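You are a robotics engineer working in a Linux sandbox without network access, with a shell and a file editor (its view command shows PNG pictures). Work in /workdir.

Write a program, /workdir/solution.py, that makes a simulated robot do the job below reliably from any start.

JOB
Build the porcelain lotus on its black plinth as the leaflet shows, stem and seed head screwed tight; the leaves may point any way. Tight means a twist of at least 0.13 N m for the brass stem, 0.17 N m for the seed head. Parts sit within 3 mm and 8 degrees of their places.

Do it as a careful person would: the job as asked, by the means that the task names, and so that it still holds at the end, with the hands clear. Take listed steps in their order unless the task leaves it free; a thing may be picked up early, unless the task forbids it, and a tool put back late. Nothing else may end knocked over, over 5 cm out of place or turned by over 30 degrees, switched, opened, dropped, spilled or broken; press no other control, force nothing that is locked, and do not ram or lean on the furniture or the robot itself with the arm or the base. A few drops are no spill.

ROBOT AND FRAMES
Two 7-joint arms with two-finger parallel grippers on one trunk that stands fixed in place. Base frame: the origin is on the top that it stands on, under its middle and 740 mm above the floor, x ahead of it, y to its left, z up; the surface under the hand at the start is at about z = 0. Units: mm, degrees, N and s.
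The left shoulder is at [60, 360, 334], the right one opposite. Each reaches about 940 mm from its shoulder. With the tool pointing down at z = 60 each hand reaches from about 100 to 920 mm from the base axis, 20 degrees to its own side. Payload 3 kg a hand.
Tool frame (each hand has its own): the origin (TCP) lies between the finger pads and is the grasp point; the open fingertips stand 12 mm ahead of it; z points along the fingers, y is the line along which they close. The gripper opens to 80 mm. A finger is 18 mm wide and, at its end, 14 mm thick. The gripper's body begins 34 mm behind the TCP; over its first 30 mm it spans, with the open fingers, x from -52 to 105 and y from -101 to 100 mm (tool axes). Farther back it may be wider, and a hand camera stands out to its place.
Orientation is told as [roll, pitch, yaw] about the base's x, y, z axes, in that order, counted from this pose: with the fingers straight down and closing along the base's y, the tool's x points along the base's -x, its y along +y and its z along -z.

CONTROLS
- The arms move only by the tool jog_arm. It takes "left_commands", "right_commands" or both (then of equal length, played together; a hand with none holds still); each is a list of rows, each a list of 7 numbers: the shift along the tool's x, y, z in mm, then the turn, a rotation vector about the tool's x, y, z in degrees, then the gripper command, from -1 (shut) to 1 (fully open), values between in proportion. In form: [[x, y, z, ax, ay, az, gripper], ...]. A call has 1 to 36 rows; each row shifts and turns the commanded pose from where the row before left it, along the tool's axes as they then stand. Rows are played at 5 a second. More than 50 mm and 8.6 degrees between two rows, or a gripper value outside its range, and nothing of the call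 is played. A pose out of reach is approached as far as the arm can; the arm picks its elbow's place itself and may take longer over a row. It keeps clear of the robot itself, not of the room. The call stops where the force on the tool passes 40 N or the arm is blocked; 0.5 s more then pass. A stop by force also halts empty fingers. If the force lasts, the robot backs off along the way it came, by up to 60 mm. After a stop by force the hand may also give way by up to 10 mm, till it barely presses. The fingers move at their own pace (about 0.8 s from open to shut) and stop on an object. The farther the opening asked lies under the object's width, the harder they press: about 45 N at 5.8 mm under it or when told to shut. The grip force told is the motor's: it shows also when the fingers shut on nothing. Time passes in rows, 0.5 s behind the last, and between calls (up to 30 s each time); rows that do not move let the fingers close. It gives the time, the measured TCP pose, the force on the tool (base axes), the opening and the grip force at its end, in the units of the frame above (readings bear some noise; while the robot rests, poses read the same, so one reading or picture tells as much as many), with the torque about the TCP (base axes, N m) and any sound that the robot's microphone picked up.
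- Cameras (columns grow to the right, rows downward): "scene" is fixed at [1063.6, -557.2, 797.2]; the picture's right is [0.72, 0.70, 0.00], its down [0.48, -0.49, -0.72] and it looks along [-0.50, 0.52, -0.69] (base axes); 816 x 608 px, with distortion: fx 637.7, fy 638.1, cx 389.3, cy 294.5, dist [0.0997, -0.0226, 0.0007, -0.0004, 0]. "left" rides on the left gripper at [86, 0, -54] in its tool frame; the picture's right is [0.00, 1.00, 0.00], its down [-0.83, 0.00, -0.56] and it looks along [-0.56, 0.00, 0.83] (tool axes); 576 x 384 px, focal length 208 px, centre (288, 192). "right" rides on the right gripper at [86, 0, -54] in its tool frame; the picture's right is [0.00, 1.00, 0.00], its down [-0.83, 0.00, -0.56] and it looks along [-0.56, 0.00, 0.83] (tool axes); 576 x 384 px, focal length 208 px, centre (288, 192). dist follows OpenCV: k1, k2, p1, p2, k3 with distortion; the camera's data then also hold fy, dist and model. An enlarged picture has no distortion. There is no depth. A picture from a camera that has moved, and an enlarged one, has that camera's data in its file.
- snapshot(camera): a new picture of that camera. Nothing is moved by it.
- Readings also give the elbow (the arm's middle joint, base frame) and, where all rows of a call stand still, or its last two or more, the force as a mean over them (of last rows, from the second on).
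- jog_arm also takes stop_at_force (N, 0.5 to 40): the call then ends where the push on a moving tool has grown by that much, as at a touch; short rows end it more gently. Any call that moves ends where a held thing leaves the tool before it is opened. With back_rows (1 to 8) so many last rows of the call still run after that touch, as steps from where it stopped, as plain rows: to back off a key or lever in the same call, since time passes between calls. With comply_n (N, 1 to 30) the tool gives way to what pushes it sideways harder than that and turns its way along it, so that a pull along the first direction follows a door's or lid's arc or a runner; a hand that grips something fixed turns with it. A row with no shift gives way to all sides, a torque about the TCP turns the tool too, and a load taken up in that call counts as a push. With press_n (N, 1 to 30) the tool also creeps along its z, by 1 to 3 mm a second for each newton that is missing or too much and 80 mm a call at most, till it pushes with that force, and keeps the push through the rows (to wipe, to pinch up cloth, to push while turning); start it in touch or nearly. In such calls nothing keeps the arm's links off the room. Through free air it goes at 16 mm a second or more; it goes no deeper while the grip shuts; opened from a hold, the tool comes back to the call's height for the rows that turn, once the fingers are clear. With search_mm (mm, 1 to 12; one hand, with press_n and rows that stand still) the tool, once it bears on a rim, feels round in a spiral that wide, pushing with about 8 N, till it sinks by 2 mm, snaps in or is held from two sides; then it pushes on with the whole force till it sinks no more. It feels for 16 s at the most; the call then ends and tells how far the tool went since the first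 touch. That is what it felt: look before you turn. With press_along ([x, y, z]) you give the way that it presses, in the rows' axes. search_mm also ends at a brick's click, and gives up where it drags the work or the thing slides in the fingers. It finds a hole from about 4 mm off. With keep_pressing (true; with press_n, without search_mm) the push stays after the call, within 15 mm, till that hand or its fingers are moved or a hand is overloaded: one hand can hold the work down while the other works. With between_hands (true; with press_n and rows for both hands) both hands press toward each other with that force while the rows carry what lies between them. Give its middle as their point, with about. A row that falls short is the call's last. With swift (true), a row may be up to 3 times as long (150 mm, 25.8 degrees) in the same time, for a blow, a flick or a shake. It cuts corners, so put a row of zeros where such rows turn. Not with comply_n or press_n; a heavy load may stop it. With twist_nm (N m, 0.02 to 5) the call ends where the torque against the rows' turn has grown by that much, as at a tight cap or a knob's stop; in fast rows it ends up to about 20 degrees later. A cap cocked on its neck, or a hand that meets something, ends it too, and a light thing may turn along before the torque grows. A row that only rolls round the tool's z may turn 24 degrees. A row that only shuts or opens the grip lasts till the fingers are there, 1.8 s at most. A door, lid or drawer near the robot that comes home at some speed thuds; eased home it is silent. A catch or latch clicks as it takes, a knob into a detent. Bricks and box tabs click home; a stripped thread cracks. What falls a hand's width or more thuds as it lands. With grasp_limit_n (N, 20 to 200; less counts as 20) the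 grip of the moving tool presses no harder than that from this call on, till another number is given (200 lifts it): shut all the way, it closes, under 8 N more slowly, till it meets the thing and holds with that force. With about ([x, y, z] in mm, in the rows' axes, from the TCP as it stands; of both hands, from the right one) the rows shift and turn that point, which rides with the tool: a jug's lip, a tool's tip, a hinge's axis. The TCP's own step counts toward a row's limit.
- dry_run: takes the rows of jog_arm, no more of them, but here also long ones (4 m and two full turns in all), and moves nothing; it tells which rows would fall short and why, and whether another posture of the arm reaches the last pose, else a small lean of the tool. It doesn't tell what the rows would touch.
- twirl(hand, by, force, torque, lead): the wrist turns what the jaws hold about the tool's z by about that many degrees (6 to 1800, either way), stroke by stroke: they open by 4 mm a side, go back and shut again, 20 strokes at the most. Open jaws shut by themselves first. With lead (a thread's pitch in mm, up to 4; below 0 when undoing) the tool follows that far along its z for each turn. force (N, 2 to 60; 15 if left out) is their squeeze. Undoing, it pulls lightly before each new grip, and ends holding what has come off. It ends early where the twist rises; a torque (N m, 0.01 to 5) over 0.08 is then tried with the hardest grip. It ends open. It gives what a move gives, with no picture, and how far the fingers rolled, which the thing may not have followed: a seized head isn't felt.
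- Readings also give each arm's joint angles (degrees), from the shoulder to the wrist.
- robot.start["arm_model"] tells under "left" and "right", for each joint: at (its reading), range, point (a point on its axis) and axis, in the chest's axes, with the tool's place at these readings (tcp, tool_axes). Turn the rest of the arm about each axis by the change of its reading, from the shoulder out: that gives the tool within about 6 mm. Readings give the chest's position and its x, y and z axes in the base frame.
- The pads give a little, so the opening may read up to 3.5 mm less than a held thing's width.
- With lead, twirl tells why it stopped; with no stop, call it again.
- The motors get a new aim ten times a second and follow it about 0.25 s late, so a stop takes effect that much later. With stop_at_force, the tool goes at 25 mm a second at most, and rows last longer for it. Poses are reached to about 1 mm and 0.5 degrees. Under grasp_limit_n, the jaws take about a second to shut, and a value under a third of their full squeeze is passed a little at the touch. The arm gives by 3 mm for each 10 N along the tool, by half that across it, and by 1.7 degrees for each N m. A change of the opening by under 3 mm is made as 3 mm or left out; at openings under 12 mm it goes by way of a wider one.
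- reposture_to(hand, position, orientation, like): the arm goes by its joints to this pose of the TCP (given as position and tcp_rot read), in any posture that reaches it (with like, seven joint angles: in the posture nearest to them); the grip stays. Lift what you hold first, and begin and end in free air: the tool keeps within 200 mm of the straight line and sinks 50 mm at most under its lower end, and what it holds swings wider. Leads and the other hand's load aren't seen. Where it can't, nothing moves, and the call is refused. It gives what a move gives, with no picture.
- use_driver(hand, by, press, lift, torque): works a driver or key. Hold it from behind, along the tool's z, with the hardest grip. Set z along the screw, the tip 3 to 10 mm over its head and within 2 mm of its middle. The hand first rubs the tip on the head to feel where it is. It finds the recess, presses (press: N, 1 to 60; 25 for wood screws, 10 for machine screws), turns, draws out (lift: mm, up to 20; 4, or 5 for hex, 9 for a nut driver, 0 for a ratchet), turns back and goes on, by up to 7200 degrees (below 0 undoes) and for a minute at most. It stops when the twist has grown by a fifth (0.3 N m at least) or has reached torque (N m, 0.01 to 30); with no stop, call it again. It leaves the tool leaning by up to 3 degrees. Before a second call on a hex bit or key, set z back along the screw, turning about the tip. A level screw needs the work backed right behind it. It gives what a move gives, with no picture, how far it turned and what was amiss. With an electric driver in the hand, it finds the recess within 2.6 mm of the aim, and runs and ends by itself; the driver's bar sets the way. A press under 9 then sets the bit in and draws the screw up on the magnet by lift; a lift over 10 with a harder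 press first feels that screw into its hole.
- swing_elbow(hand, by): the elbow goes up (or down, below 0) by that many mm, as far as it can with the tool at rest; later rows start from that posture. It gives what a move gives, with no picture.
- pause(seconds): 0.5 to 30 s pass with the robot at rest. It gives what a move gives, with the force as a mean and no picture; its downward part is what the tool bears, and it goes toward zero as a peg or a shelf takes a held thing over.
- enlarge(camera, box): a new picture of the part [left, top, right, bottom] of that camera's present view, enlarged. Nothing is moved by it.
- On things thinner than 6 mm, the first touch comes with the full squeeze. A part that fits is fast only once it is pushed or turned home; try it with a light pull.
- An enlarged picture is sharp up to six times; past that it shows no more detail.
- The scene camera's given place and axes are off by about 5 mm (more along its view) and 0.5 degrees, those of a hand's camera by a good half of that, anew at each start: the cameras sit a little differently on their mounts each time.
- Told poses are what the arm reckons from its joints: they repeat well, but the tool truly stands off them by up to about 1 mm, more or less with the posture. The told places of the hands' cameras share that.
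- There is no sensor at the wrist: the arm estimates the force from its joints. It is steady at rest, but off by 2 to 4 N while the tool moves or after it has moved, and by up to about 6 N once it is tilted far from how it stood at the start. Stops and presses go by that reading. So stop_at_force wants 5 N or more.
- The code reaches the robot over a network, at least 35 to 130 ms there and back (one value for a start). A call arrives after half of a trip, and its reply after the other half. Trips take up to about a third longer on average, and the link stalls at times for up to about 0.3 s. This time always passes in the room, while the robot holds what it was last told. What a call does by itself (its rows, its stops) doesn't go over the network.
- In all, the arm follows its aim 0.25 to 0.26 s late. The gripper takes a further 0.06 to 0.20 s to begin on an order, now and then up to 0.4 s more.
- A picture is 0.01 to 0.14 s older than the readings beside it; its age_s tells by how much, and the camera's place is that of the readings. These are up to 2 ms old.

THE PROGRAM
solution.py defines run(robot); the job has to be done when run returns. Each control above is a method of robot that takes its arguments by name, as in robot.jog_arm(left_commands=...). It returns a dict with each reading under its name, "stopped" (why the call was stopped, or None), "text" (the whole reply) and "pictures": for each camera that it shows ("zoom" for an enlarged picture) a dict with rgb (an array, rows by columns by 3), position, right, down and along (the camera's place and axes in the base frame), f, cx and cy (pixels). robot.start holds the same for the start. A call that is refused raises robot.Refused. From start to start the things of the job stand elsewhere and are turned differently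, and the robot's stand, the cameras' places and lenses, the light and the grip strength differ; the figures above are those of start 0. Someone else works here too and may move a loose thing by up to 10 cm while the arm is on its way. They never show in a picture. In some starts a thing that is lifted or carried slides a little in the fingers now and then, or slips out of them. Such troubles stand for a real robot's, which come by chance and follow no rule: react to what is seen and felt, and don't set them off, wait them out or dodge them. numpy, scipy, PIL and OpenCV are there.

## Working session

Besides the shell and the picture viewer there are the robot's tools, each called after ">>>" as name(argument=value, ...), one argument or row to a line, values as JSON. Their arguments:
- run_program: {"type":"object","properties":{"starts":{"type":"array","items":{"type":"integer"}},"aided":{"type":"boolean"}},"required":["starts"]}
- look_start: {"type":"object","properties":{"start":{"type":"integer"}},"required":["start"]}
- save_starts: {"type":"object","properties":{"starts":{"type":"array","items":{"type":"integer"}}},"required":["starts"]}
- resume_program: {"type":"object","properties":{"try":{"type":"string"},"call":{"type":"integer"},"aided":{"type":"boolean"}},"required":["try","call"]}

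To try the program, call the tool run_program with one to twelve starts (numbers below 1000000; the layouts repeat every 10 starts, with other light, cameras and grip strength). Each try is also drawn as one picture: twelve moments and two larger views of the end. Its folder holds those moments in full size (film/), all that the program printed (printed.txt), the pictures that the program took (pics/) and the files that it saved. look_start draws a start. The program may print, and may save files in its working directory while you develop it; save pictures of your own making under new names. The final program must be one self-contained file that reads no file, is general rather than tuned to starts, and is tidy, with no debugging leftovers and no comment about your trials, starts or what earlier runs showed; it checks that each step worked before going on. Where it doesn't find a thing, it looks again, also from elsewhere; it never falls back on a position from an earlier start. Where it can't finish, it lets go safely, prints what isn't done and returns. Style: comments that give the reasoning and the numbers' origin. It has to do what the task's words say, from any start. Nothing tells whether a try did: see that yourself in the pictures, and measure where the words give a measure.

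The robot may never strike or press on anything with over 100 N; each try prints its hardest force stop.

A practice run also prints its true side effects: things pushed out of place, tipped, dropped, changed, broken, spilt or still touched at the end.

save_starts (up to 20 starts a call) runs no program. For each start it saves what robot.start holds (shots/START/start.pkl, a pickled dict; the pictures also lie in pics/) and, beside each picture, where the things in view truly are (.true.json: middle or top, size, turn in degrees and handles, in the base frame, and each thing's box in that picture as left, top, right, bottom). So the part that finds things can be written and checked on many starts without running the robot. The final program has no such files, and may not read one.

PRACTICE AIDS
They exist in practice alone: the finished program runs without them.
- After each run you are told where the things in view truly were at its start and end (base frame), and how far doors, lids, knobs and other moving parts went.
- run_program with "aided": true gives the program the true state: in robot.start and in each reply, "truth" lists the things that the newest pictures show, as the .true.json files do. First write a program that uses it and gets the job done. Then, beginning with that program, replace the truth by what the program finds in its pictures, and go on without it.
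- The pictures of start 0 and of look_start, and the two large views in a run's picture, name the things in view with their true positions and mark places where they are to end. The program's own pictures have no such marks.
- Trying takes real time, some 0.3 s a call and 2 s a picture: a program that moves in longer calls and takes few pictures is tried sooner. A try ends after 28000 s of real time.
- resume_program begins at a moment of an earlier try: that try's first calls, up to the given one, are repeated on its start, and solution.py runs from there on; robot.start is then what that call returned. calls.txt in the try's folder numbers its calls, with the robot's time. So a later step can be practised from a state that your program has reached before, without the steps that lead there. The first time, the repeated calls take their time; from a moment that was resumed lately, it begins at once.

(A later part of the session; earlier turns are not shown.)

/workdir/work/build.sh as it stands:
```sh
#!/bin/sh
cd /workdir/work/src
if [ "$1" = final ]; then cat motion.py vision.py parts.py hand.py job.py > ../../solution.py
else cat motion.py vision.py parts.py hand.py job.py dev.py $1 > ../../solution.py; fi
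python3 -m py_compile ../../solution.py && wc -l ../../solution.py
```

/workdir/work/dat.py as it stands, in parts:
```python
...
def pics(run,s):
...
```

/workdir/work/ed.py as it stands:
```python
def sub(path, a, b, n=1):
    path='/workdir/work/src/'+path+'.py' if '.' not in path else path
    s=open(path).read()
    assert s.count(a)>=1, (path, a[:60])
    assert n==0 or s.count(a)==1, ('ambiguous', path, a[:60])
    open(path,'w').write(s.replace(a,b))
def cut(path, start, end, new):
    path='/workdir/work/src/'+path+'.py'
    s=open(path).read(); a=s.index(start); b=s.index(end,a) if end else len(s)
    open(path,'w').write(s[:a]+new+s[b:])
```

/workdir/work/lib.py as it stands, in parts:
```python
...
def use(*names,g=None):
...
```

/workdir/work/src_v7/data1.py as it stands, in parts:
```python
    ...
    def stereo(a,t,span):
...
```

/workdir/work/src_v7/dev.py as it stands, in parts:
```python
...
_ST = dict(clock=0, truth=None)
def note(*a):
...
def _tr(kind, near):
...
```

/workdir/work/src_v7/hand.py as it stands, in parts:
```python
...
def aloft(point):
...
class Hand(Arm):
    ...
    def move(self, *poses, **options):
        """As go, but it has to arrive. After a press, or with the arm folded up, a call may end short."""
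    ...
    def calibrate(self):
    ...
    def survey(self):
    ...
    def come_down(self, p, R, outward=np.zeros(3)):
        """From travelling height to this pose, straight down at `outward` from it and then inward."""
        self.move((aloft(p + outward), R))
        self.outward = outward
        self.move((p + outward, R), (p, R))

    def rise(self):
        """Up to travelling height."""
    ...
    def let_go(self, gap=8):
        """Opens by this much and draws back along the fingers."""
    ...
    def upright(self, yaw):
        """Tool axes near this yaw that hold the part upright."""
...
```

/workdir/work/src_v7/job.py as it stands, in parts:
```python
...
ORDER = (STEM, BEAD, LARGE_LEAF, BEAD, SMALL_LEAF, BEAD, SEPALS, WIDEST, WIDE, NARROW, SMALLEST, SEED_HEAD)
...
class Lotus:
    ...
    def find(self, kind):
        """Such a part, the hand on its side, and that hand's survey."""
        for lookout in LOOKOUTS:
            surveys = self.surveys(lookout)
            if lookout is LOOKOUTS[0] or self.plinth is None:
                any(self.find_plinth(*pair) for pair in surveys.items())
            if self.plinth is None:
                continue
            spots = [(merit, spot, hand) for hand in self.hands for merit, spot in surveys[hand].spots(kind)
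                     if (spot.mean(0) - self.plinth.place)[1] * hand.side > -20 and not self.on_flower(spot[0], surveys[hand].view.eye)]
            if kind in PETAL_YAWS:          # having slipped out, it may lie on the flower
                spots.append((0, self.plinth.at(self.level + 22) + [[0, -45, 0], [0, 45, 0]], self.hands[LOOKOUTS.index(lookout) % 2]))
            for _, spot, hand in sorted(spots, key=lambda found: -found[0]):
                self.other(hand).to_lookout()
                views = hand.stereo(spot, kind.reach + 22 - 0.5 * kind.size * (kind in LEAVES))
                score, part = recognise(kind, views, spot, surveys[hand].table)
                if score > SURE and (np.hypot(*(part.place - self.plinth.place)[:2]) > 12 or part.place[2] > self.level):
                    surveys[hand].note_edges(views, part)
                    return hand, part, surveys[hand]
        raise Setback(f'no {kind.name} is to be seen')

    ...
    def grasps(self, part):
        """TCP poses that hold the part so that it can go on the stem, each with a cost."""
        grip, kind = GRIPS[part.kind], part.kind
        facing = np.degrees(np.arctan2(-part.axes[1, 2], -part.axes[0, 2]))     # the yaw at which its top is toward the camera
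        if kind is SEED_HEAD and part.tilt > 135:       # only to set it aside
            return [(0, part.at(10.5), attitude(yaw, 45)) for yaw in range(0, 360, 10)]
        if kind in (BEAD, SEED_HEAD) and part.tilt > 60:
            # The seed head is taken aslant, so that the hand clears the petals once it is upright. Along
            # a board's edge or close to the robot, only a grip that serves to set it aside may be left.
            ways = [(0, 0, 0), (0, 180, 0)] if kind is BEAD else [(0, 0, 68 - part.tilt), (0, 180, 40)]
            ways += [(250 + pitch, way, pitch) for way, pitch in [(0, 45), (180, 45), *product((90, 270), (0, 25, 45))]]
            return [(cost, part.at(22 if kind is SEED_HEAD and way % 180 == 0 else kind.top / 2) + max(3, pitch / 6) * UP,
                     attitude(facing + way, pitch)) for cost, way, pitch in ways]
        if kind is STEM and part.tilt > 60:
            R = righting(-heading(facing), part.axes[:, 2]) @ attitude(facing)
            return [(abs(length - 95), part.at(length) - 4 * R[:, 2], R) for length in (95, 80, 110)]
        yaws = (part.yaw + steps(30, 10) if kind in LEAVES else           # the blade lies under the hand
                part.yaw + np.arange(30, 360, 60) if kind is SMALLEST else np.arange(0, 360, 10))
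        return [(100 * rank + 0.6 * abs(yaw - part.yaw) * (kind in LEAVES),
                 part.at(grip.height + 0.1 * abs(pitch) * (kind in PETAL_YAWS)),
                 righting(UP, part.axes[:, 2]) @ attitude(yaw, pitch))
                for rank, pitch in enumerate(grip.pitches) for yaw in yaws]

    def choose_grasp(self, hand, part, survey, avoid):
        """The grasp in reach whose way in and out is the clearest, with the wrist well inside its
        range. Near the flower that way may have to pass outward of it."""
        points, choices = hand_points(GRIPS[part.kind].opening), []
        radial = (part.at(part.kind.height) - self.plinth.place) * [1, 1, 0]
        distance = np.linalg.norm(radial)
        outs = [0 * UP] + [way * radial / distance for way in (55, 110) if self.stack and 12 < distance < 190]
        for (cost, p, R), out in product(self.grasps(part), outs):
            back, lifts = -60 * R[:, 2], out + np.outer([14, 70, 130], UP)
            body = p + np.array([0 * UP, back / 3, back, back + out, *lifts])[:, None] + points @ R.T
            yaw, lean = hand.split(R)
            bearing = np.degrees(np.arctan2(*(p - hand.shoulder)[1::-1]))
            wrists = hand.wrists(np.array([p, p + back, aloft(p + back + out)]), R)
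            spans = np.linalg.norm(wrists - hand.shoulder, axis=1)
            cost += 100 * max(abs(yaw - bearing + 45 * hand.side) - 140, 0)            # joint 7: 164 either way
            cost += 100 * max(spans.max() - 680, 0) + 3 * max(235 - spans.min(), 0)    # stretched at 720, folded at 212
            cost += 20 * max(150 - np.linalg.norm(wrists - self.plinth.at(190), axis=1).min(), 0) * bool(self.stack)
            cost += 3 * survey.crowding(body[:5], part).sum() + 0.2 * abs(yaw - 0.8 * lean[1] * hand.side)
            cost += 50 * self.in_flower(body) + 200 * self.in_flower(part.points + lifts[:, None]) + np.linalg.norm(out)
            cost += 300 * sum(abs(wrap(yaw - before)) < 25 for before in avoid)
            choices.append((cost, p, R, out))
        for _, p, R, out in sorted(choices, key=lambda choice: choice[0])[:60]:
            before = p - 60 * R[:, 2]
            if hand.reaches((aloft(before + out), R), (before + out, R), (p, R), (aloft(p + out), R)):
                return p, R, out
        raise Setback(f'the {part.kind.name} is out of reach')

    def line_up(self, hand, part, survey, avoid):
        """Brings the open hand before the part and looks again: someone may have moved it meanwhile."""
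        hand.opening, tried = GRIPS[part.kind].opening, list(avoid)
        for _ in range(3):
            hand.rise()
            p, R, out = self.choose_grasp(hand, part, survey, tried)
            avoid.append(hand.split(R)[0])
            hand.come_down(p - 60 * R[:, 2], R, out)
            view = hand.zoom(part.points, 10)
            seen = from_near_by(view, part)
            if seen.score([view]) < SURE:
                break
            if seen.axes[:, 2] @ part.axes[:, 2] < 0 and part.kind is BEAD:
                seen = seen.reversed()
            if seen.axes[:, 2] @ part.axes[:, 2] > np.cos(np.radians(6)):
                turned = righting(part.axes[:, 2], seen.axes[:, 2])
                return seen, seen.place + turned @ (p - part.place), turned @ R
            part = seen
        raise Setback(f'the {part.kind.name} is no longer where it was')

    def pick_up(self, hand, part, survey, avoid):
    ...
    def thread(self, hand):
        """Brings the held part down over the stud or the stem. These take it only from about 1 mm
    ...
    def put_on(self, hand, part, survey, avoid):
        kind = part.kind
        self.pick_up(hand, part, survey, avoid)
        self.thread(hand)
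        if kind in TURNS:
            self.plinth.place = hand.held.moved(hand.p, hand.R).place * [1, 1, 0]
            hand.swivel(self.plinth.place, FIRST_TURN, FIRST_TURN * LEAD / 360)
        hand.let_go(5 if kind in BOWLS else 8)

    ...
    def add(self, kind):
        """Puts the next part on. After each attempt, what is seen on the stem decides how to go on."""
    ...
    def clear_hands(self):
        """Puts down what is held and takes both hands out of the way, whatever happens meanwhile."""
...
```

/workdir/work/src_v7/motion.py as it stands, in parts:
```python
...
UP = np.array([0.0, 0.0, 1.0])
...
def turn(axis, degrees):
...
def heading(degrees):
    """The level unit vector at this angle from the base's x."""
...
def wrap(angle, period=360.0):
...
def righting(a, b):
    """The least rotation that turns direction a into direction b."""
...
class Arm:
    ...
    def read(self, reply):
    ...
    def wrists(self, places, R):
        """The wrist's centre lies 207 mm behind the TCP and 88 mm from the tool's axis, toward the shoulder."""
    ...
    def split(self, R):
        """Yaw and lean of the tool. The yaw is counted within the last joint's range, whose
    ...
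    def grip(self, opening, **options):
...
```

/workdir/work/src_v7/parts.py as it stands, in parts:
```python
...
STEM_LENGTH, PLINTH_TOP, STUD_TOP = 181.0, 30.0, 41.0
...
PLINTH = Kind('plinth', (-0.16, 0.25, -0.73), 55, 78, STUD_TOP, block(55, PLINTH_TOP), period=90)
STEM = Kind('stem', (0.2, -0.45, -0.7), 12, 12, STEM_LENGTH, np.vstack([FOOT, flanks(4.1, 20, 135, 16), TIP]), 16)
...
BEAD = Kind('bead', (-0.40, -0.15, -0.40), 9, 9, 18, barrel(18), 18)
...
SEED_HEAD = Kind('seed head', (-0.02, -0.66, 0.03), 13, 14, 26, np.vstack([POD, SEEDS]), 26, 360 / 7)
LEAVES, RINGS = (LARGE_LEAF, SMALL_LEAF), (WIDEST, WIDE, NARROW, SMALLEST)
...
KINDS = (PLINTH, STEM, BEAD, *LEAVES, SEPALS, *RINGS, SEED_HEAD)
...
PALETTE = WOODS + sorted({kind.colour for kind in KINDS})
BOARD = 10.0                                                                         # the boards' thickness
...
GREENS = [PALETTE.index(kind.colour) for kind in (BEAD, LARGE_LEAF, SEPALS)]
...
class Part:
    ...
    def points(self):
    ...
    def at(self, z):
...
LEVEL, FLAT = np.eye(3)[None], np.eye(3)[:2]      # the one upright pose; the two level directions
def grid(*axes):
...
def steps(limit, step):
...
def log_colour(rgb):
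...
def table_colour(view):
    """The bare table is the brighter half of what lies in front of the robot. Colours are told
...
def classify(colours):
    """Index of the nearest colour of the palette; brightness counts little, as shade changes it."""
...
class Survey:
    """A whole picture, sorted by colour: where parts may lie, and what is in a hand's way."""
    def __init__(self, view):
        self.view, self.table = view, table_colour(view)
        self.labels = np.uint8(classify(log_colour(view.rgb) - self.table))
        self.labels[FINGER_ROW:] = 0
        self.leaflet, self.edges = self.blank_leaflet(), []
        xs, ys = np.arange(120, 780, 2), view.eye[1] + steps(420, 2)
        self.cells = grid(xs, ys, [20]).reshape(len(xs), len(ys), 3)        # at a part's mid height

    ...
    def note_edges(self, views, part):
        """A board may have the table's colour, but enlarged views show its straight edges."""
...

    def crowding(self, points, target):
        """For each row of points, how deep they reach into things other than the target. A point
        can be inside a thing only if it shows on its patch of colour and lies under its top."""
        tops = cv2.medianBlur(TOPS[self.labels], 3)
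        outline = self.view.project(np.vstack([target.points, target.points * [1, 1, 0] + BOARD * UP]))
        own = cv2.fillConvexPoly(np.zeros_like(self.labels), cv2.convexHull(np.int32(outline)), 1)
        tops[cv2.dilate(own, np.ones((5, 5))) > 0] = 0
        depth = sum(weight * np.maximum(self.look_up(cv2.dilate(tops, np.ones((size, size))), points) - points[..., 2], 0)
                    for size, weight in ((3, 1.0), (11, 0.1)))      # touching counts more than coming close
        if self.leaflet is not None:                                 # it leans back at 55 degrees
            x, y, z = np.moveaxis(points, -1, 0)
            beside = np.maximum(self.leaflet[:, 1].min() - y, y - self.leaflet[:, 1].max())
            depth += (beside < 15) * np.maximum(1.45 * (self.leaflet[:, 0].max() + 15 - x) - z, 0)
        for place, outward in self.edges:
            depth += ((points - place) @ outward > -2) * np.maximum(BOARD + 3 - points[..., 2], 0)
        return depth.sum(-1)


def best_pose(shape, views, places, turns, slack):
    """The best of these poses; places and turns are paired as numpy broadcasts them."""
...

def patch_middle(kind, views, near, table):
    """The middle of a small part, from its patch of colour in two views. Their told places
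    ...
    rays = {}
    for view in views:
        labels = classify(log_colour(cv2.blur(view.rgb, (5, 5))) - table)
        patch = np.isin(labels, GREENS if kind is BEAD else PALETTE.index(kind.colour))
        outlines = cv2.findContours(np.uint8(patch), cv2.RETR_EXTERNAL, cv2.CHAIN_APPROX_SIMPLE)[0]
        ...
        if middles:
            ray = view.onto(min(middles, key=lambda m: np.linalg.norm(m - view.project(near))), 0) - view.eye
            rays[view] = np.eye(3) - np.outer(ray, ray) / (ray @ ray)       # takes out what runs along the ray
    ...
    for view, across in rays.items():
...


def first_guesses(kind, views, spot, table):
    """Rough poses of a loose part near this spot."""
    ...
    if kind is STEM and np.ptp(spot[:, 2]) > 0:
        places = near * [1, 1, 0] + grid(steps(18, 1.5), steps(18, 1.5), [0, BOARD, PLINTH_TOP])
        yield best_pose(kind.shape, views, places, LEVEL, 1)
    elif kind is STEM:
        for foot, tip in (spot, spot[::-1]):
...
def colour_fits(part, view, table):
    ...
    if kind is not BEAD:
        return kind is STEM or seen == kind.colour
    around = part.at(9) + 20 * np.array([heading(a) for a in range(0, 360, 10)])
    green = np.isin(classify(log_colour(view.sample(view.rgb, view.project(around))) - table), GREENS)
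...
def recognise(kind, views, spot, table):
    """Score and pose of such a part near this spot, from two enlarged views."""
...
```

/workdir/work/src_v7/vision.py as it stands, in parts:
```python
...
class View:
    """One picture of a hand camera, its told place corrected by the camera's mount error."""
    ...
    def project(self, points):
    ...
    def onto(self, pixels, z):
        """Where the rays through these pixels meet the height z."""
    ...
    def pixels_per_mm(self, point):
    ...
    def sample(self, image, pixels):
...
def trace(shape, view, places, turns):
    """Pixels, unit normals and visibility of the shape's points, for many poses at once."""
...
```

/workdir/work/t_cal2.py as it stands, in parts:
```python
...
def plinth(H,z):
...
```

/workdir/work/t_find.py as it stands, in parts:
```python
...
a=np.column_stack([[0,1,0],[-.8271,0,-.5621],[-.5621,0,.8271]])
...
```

```bash
cd /workdir/work; cat > e12.py <<'EOF'
from ed import *
# stem: wider search, brass check, spots on the table only
sub('parts', """        places = near * [1, 1, 0] + grid(steps(18, 1.5), steps(18, 1.5), [0, BOARD, PLINTH_TOP])
        yield best_pose(kind.shape, views, places, LEVEL, 1)
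""", """        places = near * [1, 1, 0] + grid(steps(42, 1.5), steps(42, 1.5), [0, BOARD, PLINTH_TOP])    # one view tells little along the rod
        yield best_pose(kind.shape, views, places, LEVEL, 1)
""")
sub('parts', """        xs, ys = np.arange(120, 780, 2), view.eye[1] + steps(420, 2)
""", """        xs, ys = np.arange(120, 720, 2), view.eye[1] + steps(420, 2)
        ys = ys[abs(ys) < 585]      # the table ends at about x = 712 and y = 600
""")
sub('parts', """    kind = part.kind
    pixels = trace(kind.shape, view, part.place[None], part.axes[None])[0][0]
""", """    kind = part.kind
    if kind is STEM:
        rod = view.sample(view.rgb, view.project(np.linspace(part.at(20), part.at(170))))
        return np.mean(classify(log_colour(rod) - table) == PALETTE.index(kind.colour)) > 0.25     # the rest may gleam
    pixels = trace(kind.shape, view, part.place[None], part.axes[None])[0][0]
""")
sub('parts', "        return kind is STEM or seen == kind.colour\n", "        return seen == kind.colour\n")
sub('job', "views = hand.stereo(spot, kind.reach + 22 - 0.5 * kind.size * (kind in LEAVES))",
           "views = hand.stereo(spot, kind.reach + 22 - 0.5 * kind.size * (kind in LEAVES) + 16 * (kind is STEM))")
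# a bead that touches other green
cut('parts', "        patch = np.isin(labels, GREENS if kind is BEAD", "            ray = view.onto(min(middles", """        disc = np.pi * (kind.size * view.pixels_per_mm(near)) ** 2
        patch = labels == PALETTE.index(kind.colour)
        middles = patch_middles(np.isin(labels, GREENS) if kind is BEAD else patch, disc) or patch_middles(patch, disc)
        if middles:
""")
sub('parts', "def patch_middle(kind, views, near, table):", '''def patch_middles(mask, area):
    """The middles of those patches that are of about this area, and so not run together with others."""
    outlines = cv2.findContours(np.uint8(mask), cv2.RETR_EXTERNAL, cv2.CHAIN_APPROX_SIMPLE)[0]
    moments = [cv2.moments(cv2.convexHull(outline)) for outline in outlines]
    return [np.array([m['m10'], m['m01']]) / m['m00'] for m in moments if 0.16 < m['m00'] / area < 3]


def patch_middle(kind, views, near, table):''')
# the leaflet and the wrist
cut('parts', "        if self.leaflet is not None:                                 # it leans back", "        for place, outward in self.edges:", """        depth += np.maximum(14 - self.from_leaflet(points), 0)
""")
sub('parts', "    def crowding(self, points, target):", '''    def from_leaflet(self, points):
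        """How far these points are from the leaflet, which leans back at 55 degrees."""
        if self.leaflet is None:
            return np.full(points.shape[:-1], np.inf)
        before = (points - self.leaflet[:, 0].max() * np.eye(3)[0]) @ turn([0, 1, 0], 55) @ UP
        beside = np.maximum(self.leaflet[:, 1].min() - points[..., 1], points[..., 1] - self.leaflet[:, 1].max())
        return np.where(np.minimum(before, beside) > 0, np.hypot(before, beside), np.maximum(before, beside))

    def crowding(self, points, target):''')
sub('job', "            wrists = hand.wrists(np.array([p, p + back, aloft(p + back + out)]), R)\n",
           "            wrists = hand.wrists(np.vstack([p, np.linspace(p + back + out, aloft(p + back + out), 5)]), R)\n")
sub('job', "            cost += 3 * survey.crowding(body[:5]", """            cost += 30 * max(105 - survey.from_leaflet(wrists).min(), 0)               # the forearm's end is that bulky
            cost += 3 * survey.crowding(body[:5]""")
# failed grasps count only where they failed
sub('job', "            cost += 300 * sum(abs(wrap(yaw - before)) < 25 for before in avoid)\n",
           "            cost += 300 * sum(abs(wrap(yaw - tried)) < 25 and np.linalg.norm(p - where) < 30 for where, tried in avoid)\n")
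sub('job', "            avoid.append(hand.split(R)[0])\n", "            avoid.append((p, hand.split(R)[0]))\n")
sub('job', "+ max(3, pitch / 6) * UP,", "+ max(4.5, pitch / 6) * UP,")
sub('hand', "        self.move((p + outward, R), (p, R))\n", "        self.move((p + outward, R), (p, R), step=25)\n")
EOF
python3 e12.py; python3 - <<'EOF'
import numpy as np
from scipy.spatial.transform import Rotation
print(Rotation.from_rotvec([0,np.radians(55),0]).as_matrix()@[0,0,1])
EOF
cat > t_grasp.py <<'EOF'
# replays choose_grasp on logged natural picks, with a given source folder
from lib import *
import re
src=sys.argv[1]
for n in ('motion','vision','parts','hand','job'): exec(compile(open(f'/workdir/work/{src}/{n}.py').read(),n,'exec'))
np.set_printoptions(suppress=True, precision=0, linewidth=200)
class H(Hand):
    def __init__(s,n): s.name=n; s.side=1 if n=='left' else -1; s.shoulder=np.array([60,360*s.side,334])
    def reaches(s,*a): return True
KN={k.name:k for k in KINDS}
for run,s in [(22,k) for k in range(70,80)]:
    P=pics(run,s); lo=Lotus.__new__(Lotus); step=0; last=None
    for l in open(f'/workdir/runs/{run:03d}_start{s}/log.txt'):
        A=[np.array(a.split(),float) for a in re.findall(r'\[([-\d. ]+)\]',l[8:])]
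        if '] ==' in l: step=int(l.split('==')[1].split()[0])
        if 'fit_plinth' in l: lo.plinth=Part(PLINTH,A[0],np.eye(3))
        if 'recognise' in l and 'None' not in l: last=l,A
        if '  grasp ' in l and last:
            l0,A0=last; last=None; n=int(re.search(r'#(\d+)',l0)[1]); kind=KN[re.search(r'recognise (.*?) at',l0)[1]]
            ax=A0[2]/np.linalg.norm(A0[2]); part=Part(kind,A0[1],righting(UP,ax)@turn(UP,float(re.search(r'yaw ([-\d.]+)',l0)[1])))
            e=[e for e in P[:n] if e['ctx'].endswith('survey') and e['hand']==P[n]['hand']][-1]; sv=Survey(View(e['pic'],e['mount']))
            sv.note_edges([View(P[k]['pic'],P[k]['mount']) for k in (n-1,n)],part)
            lo.stack=[]
            for k in ORDER[:step]: lo.stack.append(Part(k,lo.plinth.at(lo.level),np.eye(3)))
            h=H(e['hand']); p,R,out=lo.choose_grasp(h,part,sv,[])
            print(s,step,kind.name,np.round(part.place),round(part.tilt),'yaw',round(h.split(R)[0]),'lean',round(h.split(R)[1][1]),'out',round(np.linalg.norm(out)),flush=True)
EOF
(python3 t_grasp.py src_v7 > g_old.txt 2>&1 &  python3 t_grasp.py src > g_new.txt 2>&1 & python3 t_find.py > f_new.txt 2>&1; wait); wc -l g_old.txt g_new.txt; diff g_old.txt g_new.txt; cat f_new.txt
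```

```text
[0.81915204 0.         0.57357644]
  126 g_old.txt
  126 g_new.txt
  252 total
spots 20 right bead 3 [4, 3, 66, 83, 102]
spots 21 right small leaf 1 [91, 4, 105, 119]
spots 22 right small leaf 1 [91, 2, 105, 119]
23 bead 90 [ 0.12 -2.95  0.    0.   -0.    0.47]
spots 25 right bead 3 [2, 1, 67, 2, 84]
27 bead 90 [-0.5  -0.14 -0.    0.    0.    0.46]
spots 28 left seed head 1 []
spots 28 right bead 3 [2, 2, 78, 82, 8]
28 bead 90 [ 0.63  0.14 -0.    0.    0.    0.46]
spots 29 right bead 3 [1, 3, 81, 77, 137]
cal [ 0.06 -0.06  0.03 -0.04 -0.02  0.01  0.9 ] [0.3  0.16 0.07 0.1  0.13 0.07 0.01] 0.8819894692290217
extra plinth 1; extra widest ring 2; extra wide ring 0; extra narrow ring 1; extra smallest ring 0; extra seed head 0; extra stem 4; extra bead 2; extra large leaf 2; extra small leaf 4; extra sepal ring 0; 
stem           10 mean [ 0.03 -0.4  -0.5   0.    0.    0.64] max [1.3 1.8 0.5 0.  0. ] min sc 0.6 wrong [(0.0, 'widest ring')]
bead           30 mean [ 0.22 -0.22 -0.    0.    0.    0.71] max [1.3 2.9 0.  0.  0. ] min sc 0.46 wrong [(0.79, 'stem')]
large leaf     10 mean [ 0.11 -0.01 -0.   -0.4   0.    0.77] max [1.6 1.1 0.  0.6 0. ] min sc 0.74 wrong [(0.0, 'widest ring')]
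small leaf     10 mean [ 0.14 -0.14 -0.   -0.42  0.    0.76] max [1.8 1.3 0.  0.5 0. ] min sc 0.75 wrong [(0.5, 'large leaf')]
sepal ring     10 mean [-0.16 -0.53 -0.    0.01  0.    0.78] max [1.8 1.7 0.  0.5 0. ] min sc 0.75 wrong [(0.0, 'widest ring')]
widest ring    10 mean [ 0.44 -0.08 -0.27 -0.27 -0.11  0.85] max [1.2 1.1 0.7 1.4 1.1] min sc 0.81 wrong [(0.0, 'wide ring')]
wide ring      10 mean [ 0.61  0.09 -0.5  -0.04  0.    0.87] max [1.6 1.4 0.5 0.6 0. ] min sc 0.81 wrong [(0.18, 'narrow ring')]
narrow ring    10 mean [ 0.55 -0.04  0.05 -0.06 -0.02  0.82] max [1.9 1.4 0.5 0.4 0.2] min sc 0.79 wrong [(0.0, 'widest ring')]
smallest ring  10 mean [ 0.55 -0.1  -0.   -0.22  0.    0.81] max [1.6 1.6 0.  0.8 0. ] min sc 0.78 wrong [(0.0, 'widest ring')]
seed head      10 mean [ 0.54 -0.14  0.   -0.04  0.    0.76] max [1.7 1.4 0.  0.5 0. ] min sc 0.67 wrong [(0.0, 'widest ring')]
{'cal': 0.4, 'survey': 0.03, 'spots': 2.43, 'stem': 1.62, 'bead': 0.75, 'large leaf': 0.83, 'small leaf': 0.92, 'sepal ring': 0.63, 'widest ring': 0.66, 'wide ring': 0.88, 'narrow ring': 0.66, 'smallest ring': 0.71, 'seed head': 1.02}
```

```bash
cd /workdir/work; cat > t_two.py <<'EOF'
from lib import *
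use('motion','vision','parts')
np.set_printoptions(suppress=True, precision=2, linewidth=200)
def go(run,s,kind,ns,spot):
    P=pics(run,s); e=[e for e in P[:ns[0]] if e['ctx'].endswith('survey') and e['hand']==P[ns[0]]['hand']][-1]
    V=[View(P[n]['pic'],P[n]['mount']) for n in ns]
    sc,p=recognise(kind,V,np.array(spot,float),table_colour(View(e['pic'],e['mount']))); print(run,s,ns,round(sc,2),p and (p.place,p.axes[:,2]))
go(25,2016,STEM,(5,6),[[378,-157,0],[378,-157,180]]); go(25,2016,STEM,(11,12),[[414,-205,0],[414,-205,180]])
go(25,2016,STEM,(23,24),[[296,656,12],[476,656,12]])
go(21,1002,STEM,(13,14),[[496,50,0],[496,50,180]])
for ns in ((47,48),(51,52),(57,58),(61,62)): go(25,2011,BEAD,ns,[[419,-433,20]])
EOF
python3 t_two.py
cat > src/x_lay.py <<'EOF'

# ---- the stem is let fall over and has to be picked up lying
if 3000 <= _START < 4000:
    _ST['cap'] = 900
    _rng = _random.Random(_START)
    def _build3(s):
        for hand in s.hands: hand.calibrate()
        _ST['step'] = (0, 'stem')
        for n in range(4):
            avoid, log = [], []
            for attempt in range(5):
                try:
                    hand, part, survey = s.find(STEM)
                    if not log: log.append(_tr(STEM, part.place) + f' est tilt {part.tilt:.0f}')
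                    s.pick_up(hand, part, survey, avoid)
                    if n: s.thread(hand); log.append('threaded')
                    break
                except Setback as e:
                    log.append(str(e)[:40]); s.clear_hands()
                    if 'to be seen' in str(e): note('CYCLE stem FAILED', ' | '.join(log)); return
            else:
                note('CYCLE stem FAILED', ' | '.join(log)); return
            note('CYCLE stem', attempt, ' | '.join(log))
            try:
                hand.move((hand.p + 25 * UP, hand.R)); hand.rise()
                foot = np.array([_rng.uniform(380, 470), s.plinth.place[1] + hand.side * _rng.uniform(110, 230), 14 + _rng.uniform(0, 25)])
                way = _rng.choice([_rng.uniform(-60, 100), _rng.uniform(60, 130)]) * hand.side
                R = turn(heading(way + 90), 22) @ hand.upright(0.8 * hand.pitch_needed * hand.side)
                p = foot - R @ hand.held.place
                hand.move((aloft(p), R), (p, R), step=30)
                hand.held = None; hand.grip(80); hand.let_go(); s.clear_hands()
            except Setback as e:
                note('  placing:', e); s.clear_hands()
        s.add(STEM)
    Lotus.build = _build3
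EOF
cat src/x_shuf.py src/x_lay.py > src/x_both.py; ./build.sh x_both.py
```

```text
25 2016 (5, 6) 0.56 (array([ 395.65, -180.75,   10.  ]), array([-0., -0.,  1.]))
25 2016 (11, 12) 0.6 (array([ 395.63, -180.58,   10.  ]), array([-0., -0.,  1.]))
25 2016 (23, 24) 0 None
21 1002 (13, 14) 0.6 (array([496.93,  18.23,  30.  ]), array([ 0., -0.,  1.]))
25 2011 (47, 48) 0.25 (array([ 431.63, -346.16,   19.  ]), array([-0.06, -1.  ,  0.  ]))
25 2011 (51, 52) 0.19 (array([ 430.83, -357.48,    0.  ]), array([-0.,  0.,  1.]))
25 2011 (57, 58) 0 None
25 2011 (61, 62) 0.24 (array([ 433.41, -345.77,   19.  ]), array([-0.18, -0.98,  0.  ]))
1704 ../../solution.py
```

```bash
cd /workdir/work; cat > e13.py <<'EOF'
from ed import *
cut('parts', "def patch_middles(mask, area):", "def first_guesses(", '''def patches(mask, view, near, size):
    """The middles of the patches of about this size and place; larger ones have run together with others."""
    outlines = cv2.findContours(cv2.medianBlur(np.uint8(mask), 7), cv2.RETR_EXTERNAL, cv2.CHAIN_APPROX_SIMPLE)[0]
    radius = size * view.pixels_per_mm(near)
    moments = [cv2.moments(cv2.convexHull(outline)) for outline in outlines]
    middles = [np.array([m['m10'], m['m01']]) / m['m00'] for m in moments if 0.5 < m['m00'] / radius ** 2 < 10]
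    return [middle for middle in middles if np.linalg.norm(middle - view.project(near)) < 3.5 * radius]


def patch_middle(kind, views, near, table):
    """The middle of a small part, from its patch of colour in two views. Their told places
    disagree by a millimetre or two, too much for so small a thing, so they are moved to agree."""
    rays = {}
    for view in views:
        labels = classify(log_colour(cv2.blur(view.rgb, (5, 5))) - table)
        middles = (patches(np.isin(labels, GREENS) & (kind is BEAD), view, near, kind.size)
                   or patches(labels == PALETTE.index(kind.colour), view, near, kind.size))
        if middles:
            ray = view.onto(min(middles, key=lambda m: np.linalg.norm(m - view.project(near))), 0) - view.eye
            rays[view] = np.eye(3) - np.outer(ray, ray) / (ray @ ray)       # takes out what runs along the ray
    middle = np.linalg.solve(sum(rays.values(), 1e-3 * np.eye(3)),
                             sum((across @ view.eye for view, across in rays.items()), 1e-3 * near))
    for view, across in rays.items():
        view.eye[0] += np.clip(across @ (middle - view.eye), -1.5, 1.5)[0] * (kind is BEAD)
    return middle


''')
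EOF
python3 e13.py; python3 t_two.py | tail -4
cat > t_small.py <<'EOF'
# replays recognise for beads and heads on logged views, with a given source folder
from lib import *
import re
src=sys.argv[1]
for n in ('motion','vision','parts'): exec(compile(open(f'/workdir/work/{src}/{n}.py').read(),n,'exec'))
np.set_printoptions(suppress=True, precision=0, linewidth=200)
for d in sorted(glob.glob('/workdir/runs/02[45]_start*')):
    run,s=map(int,re.findall(r'(\d+)_start(\d+)',d)[0]); P=pics(run,s)
    for l in open(d+'/log.txt'):
        m=re.search(r'#(\d+) recognise (bead|seed head) at \[(.*?)\]',l)
        if not m: continue
        n=int(m[1]); kind=BEAD if m[2]=='bead' else SEED_HEAD
        e=[e for e in P[:n] if e['ctx'].endswith('survey') and e['hand']==P[n]['hand']][-1]
        V=[View(P[k]['pic'],P[k]['mount']) for k in (n-1,n)]
        sc,p=recognise(kind,V,np.array([m[3].split()],float),table_colour(View(e['pic'],e['mount'])))
        T=re.search(r'TRUE (\[.*?\]).*tilt (\d+)',l)
        print(run,s,n,kind.name,'|',round(sc,2),'|',p and round(float(np.linalg.norm((p.at(kind.top/2)-eval(T[1]))[:2])),1) if T else -1,'|',p and round(p.tilt),'|',T and T[2],flush=True)
EOF
(python3 t_small.py src_v7 > s_old.txt 2>&1 & python3 t_small.py src > s_new.txt 2>&1; wait); wc -l s_old.txt s_new.txt; python3 - <<'EOF'
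for a,b in zip(open('/workdir/work/s_old.txt'),open('/workdir/work/s_new.txt')):
    A,B=a.split('|'),b.split('|')
    if abs(float(A[1])-float(B[1]))>0.05 or A[3]!=B[3] or (A[2].strip()!='None' and B[2].strip()!='None' and abs(float(A[2])-float(B[2]))>1.5): print(a.strip(),'  ->  ','|'.join(B[1:4]))
EOF
```

```text
25 2011 (47, 48) 0.49 (array([ 422.95, -428.25,    9.  ]), array([-0.7 , -0.71,  0.  ]))
25 2011 (51, 52) 0.49 (array([ 422.92, -428.15,    9.  ]), array([-0.7 , -0.72,  0.  ]))
25 2011 (57, 58) 0.46 (array([ 410.64, -441.09,    9.  ]), array([ 0.69,  0.72, -0.  ]))
25 2011 (61, 62) 0.49 (array([ 423.06, -428.2 ,    9.  ]), array([-0.71, -0.7 ,  0.  ]))
  178 s_old.txt
  178 s_new.txt
  356 total
24 2007 107 bead | 0.52 | 3.5 | 90 | 90   ->    0.44 | 1.7 | 90 
25 2011 48 bead | 0 | None | None | 90   ->    0.49 | 1.4 | 90 
25 2011 52 bead | 0 | None | None | 90   ->    0.49 | 1.4 | 90 
25 2011 58 bead | 0 | None | None | 90   ->    0.46 | 1.4 | 90 
25 2011 62 bead | 0 | None | None | 90   ->    0.49 | 1.5 | 90 
```

```bash
cd /workdir/work; ./build.sh x_both.py
```

```text
1705 ../../solution.py
```

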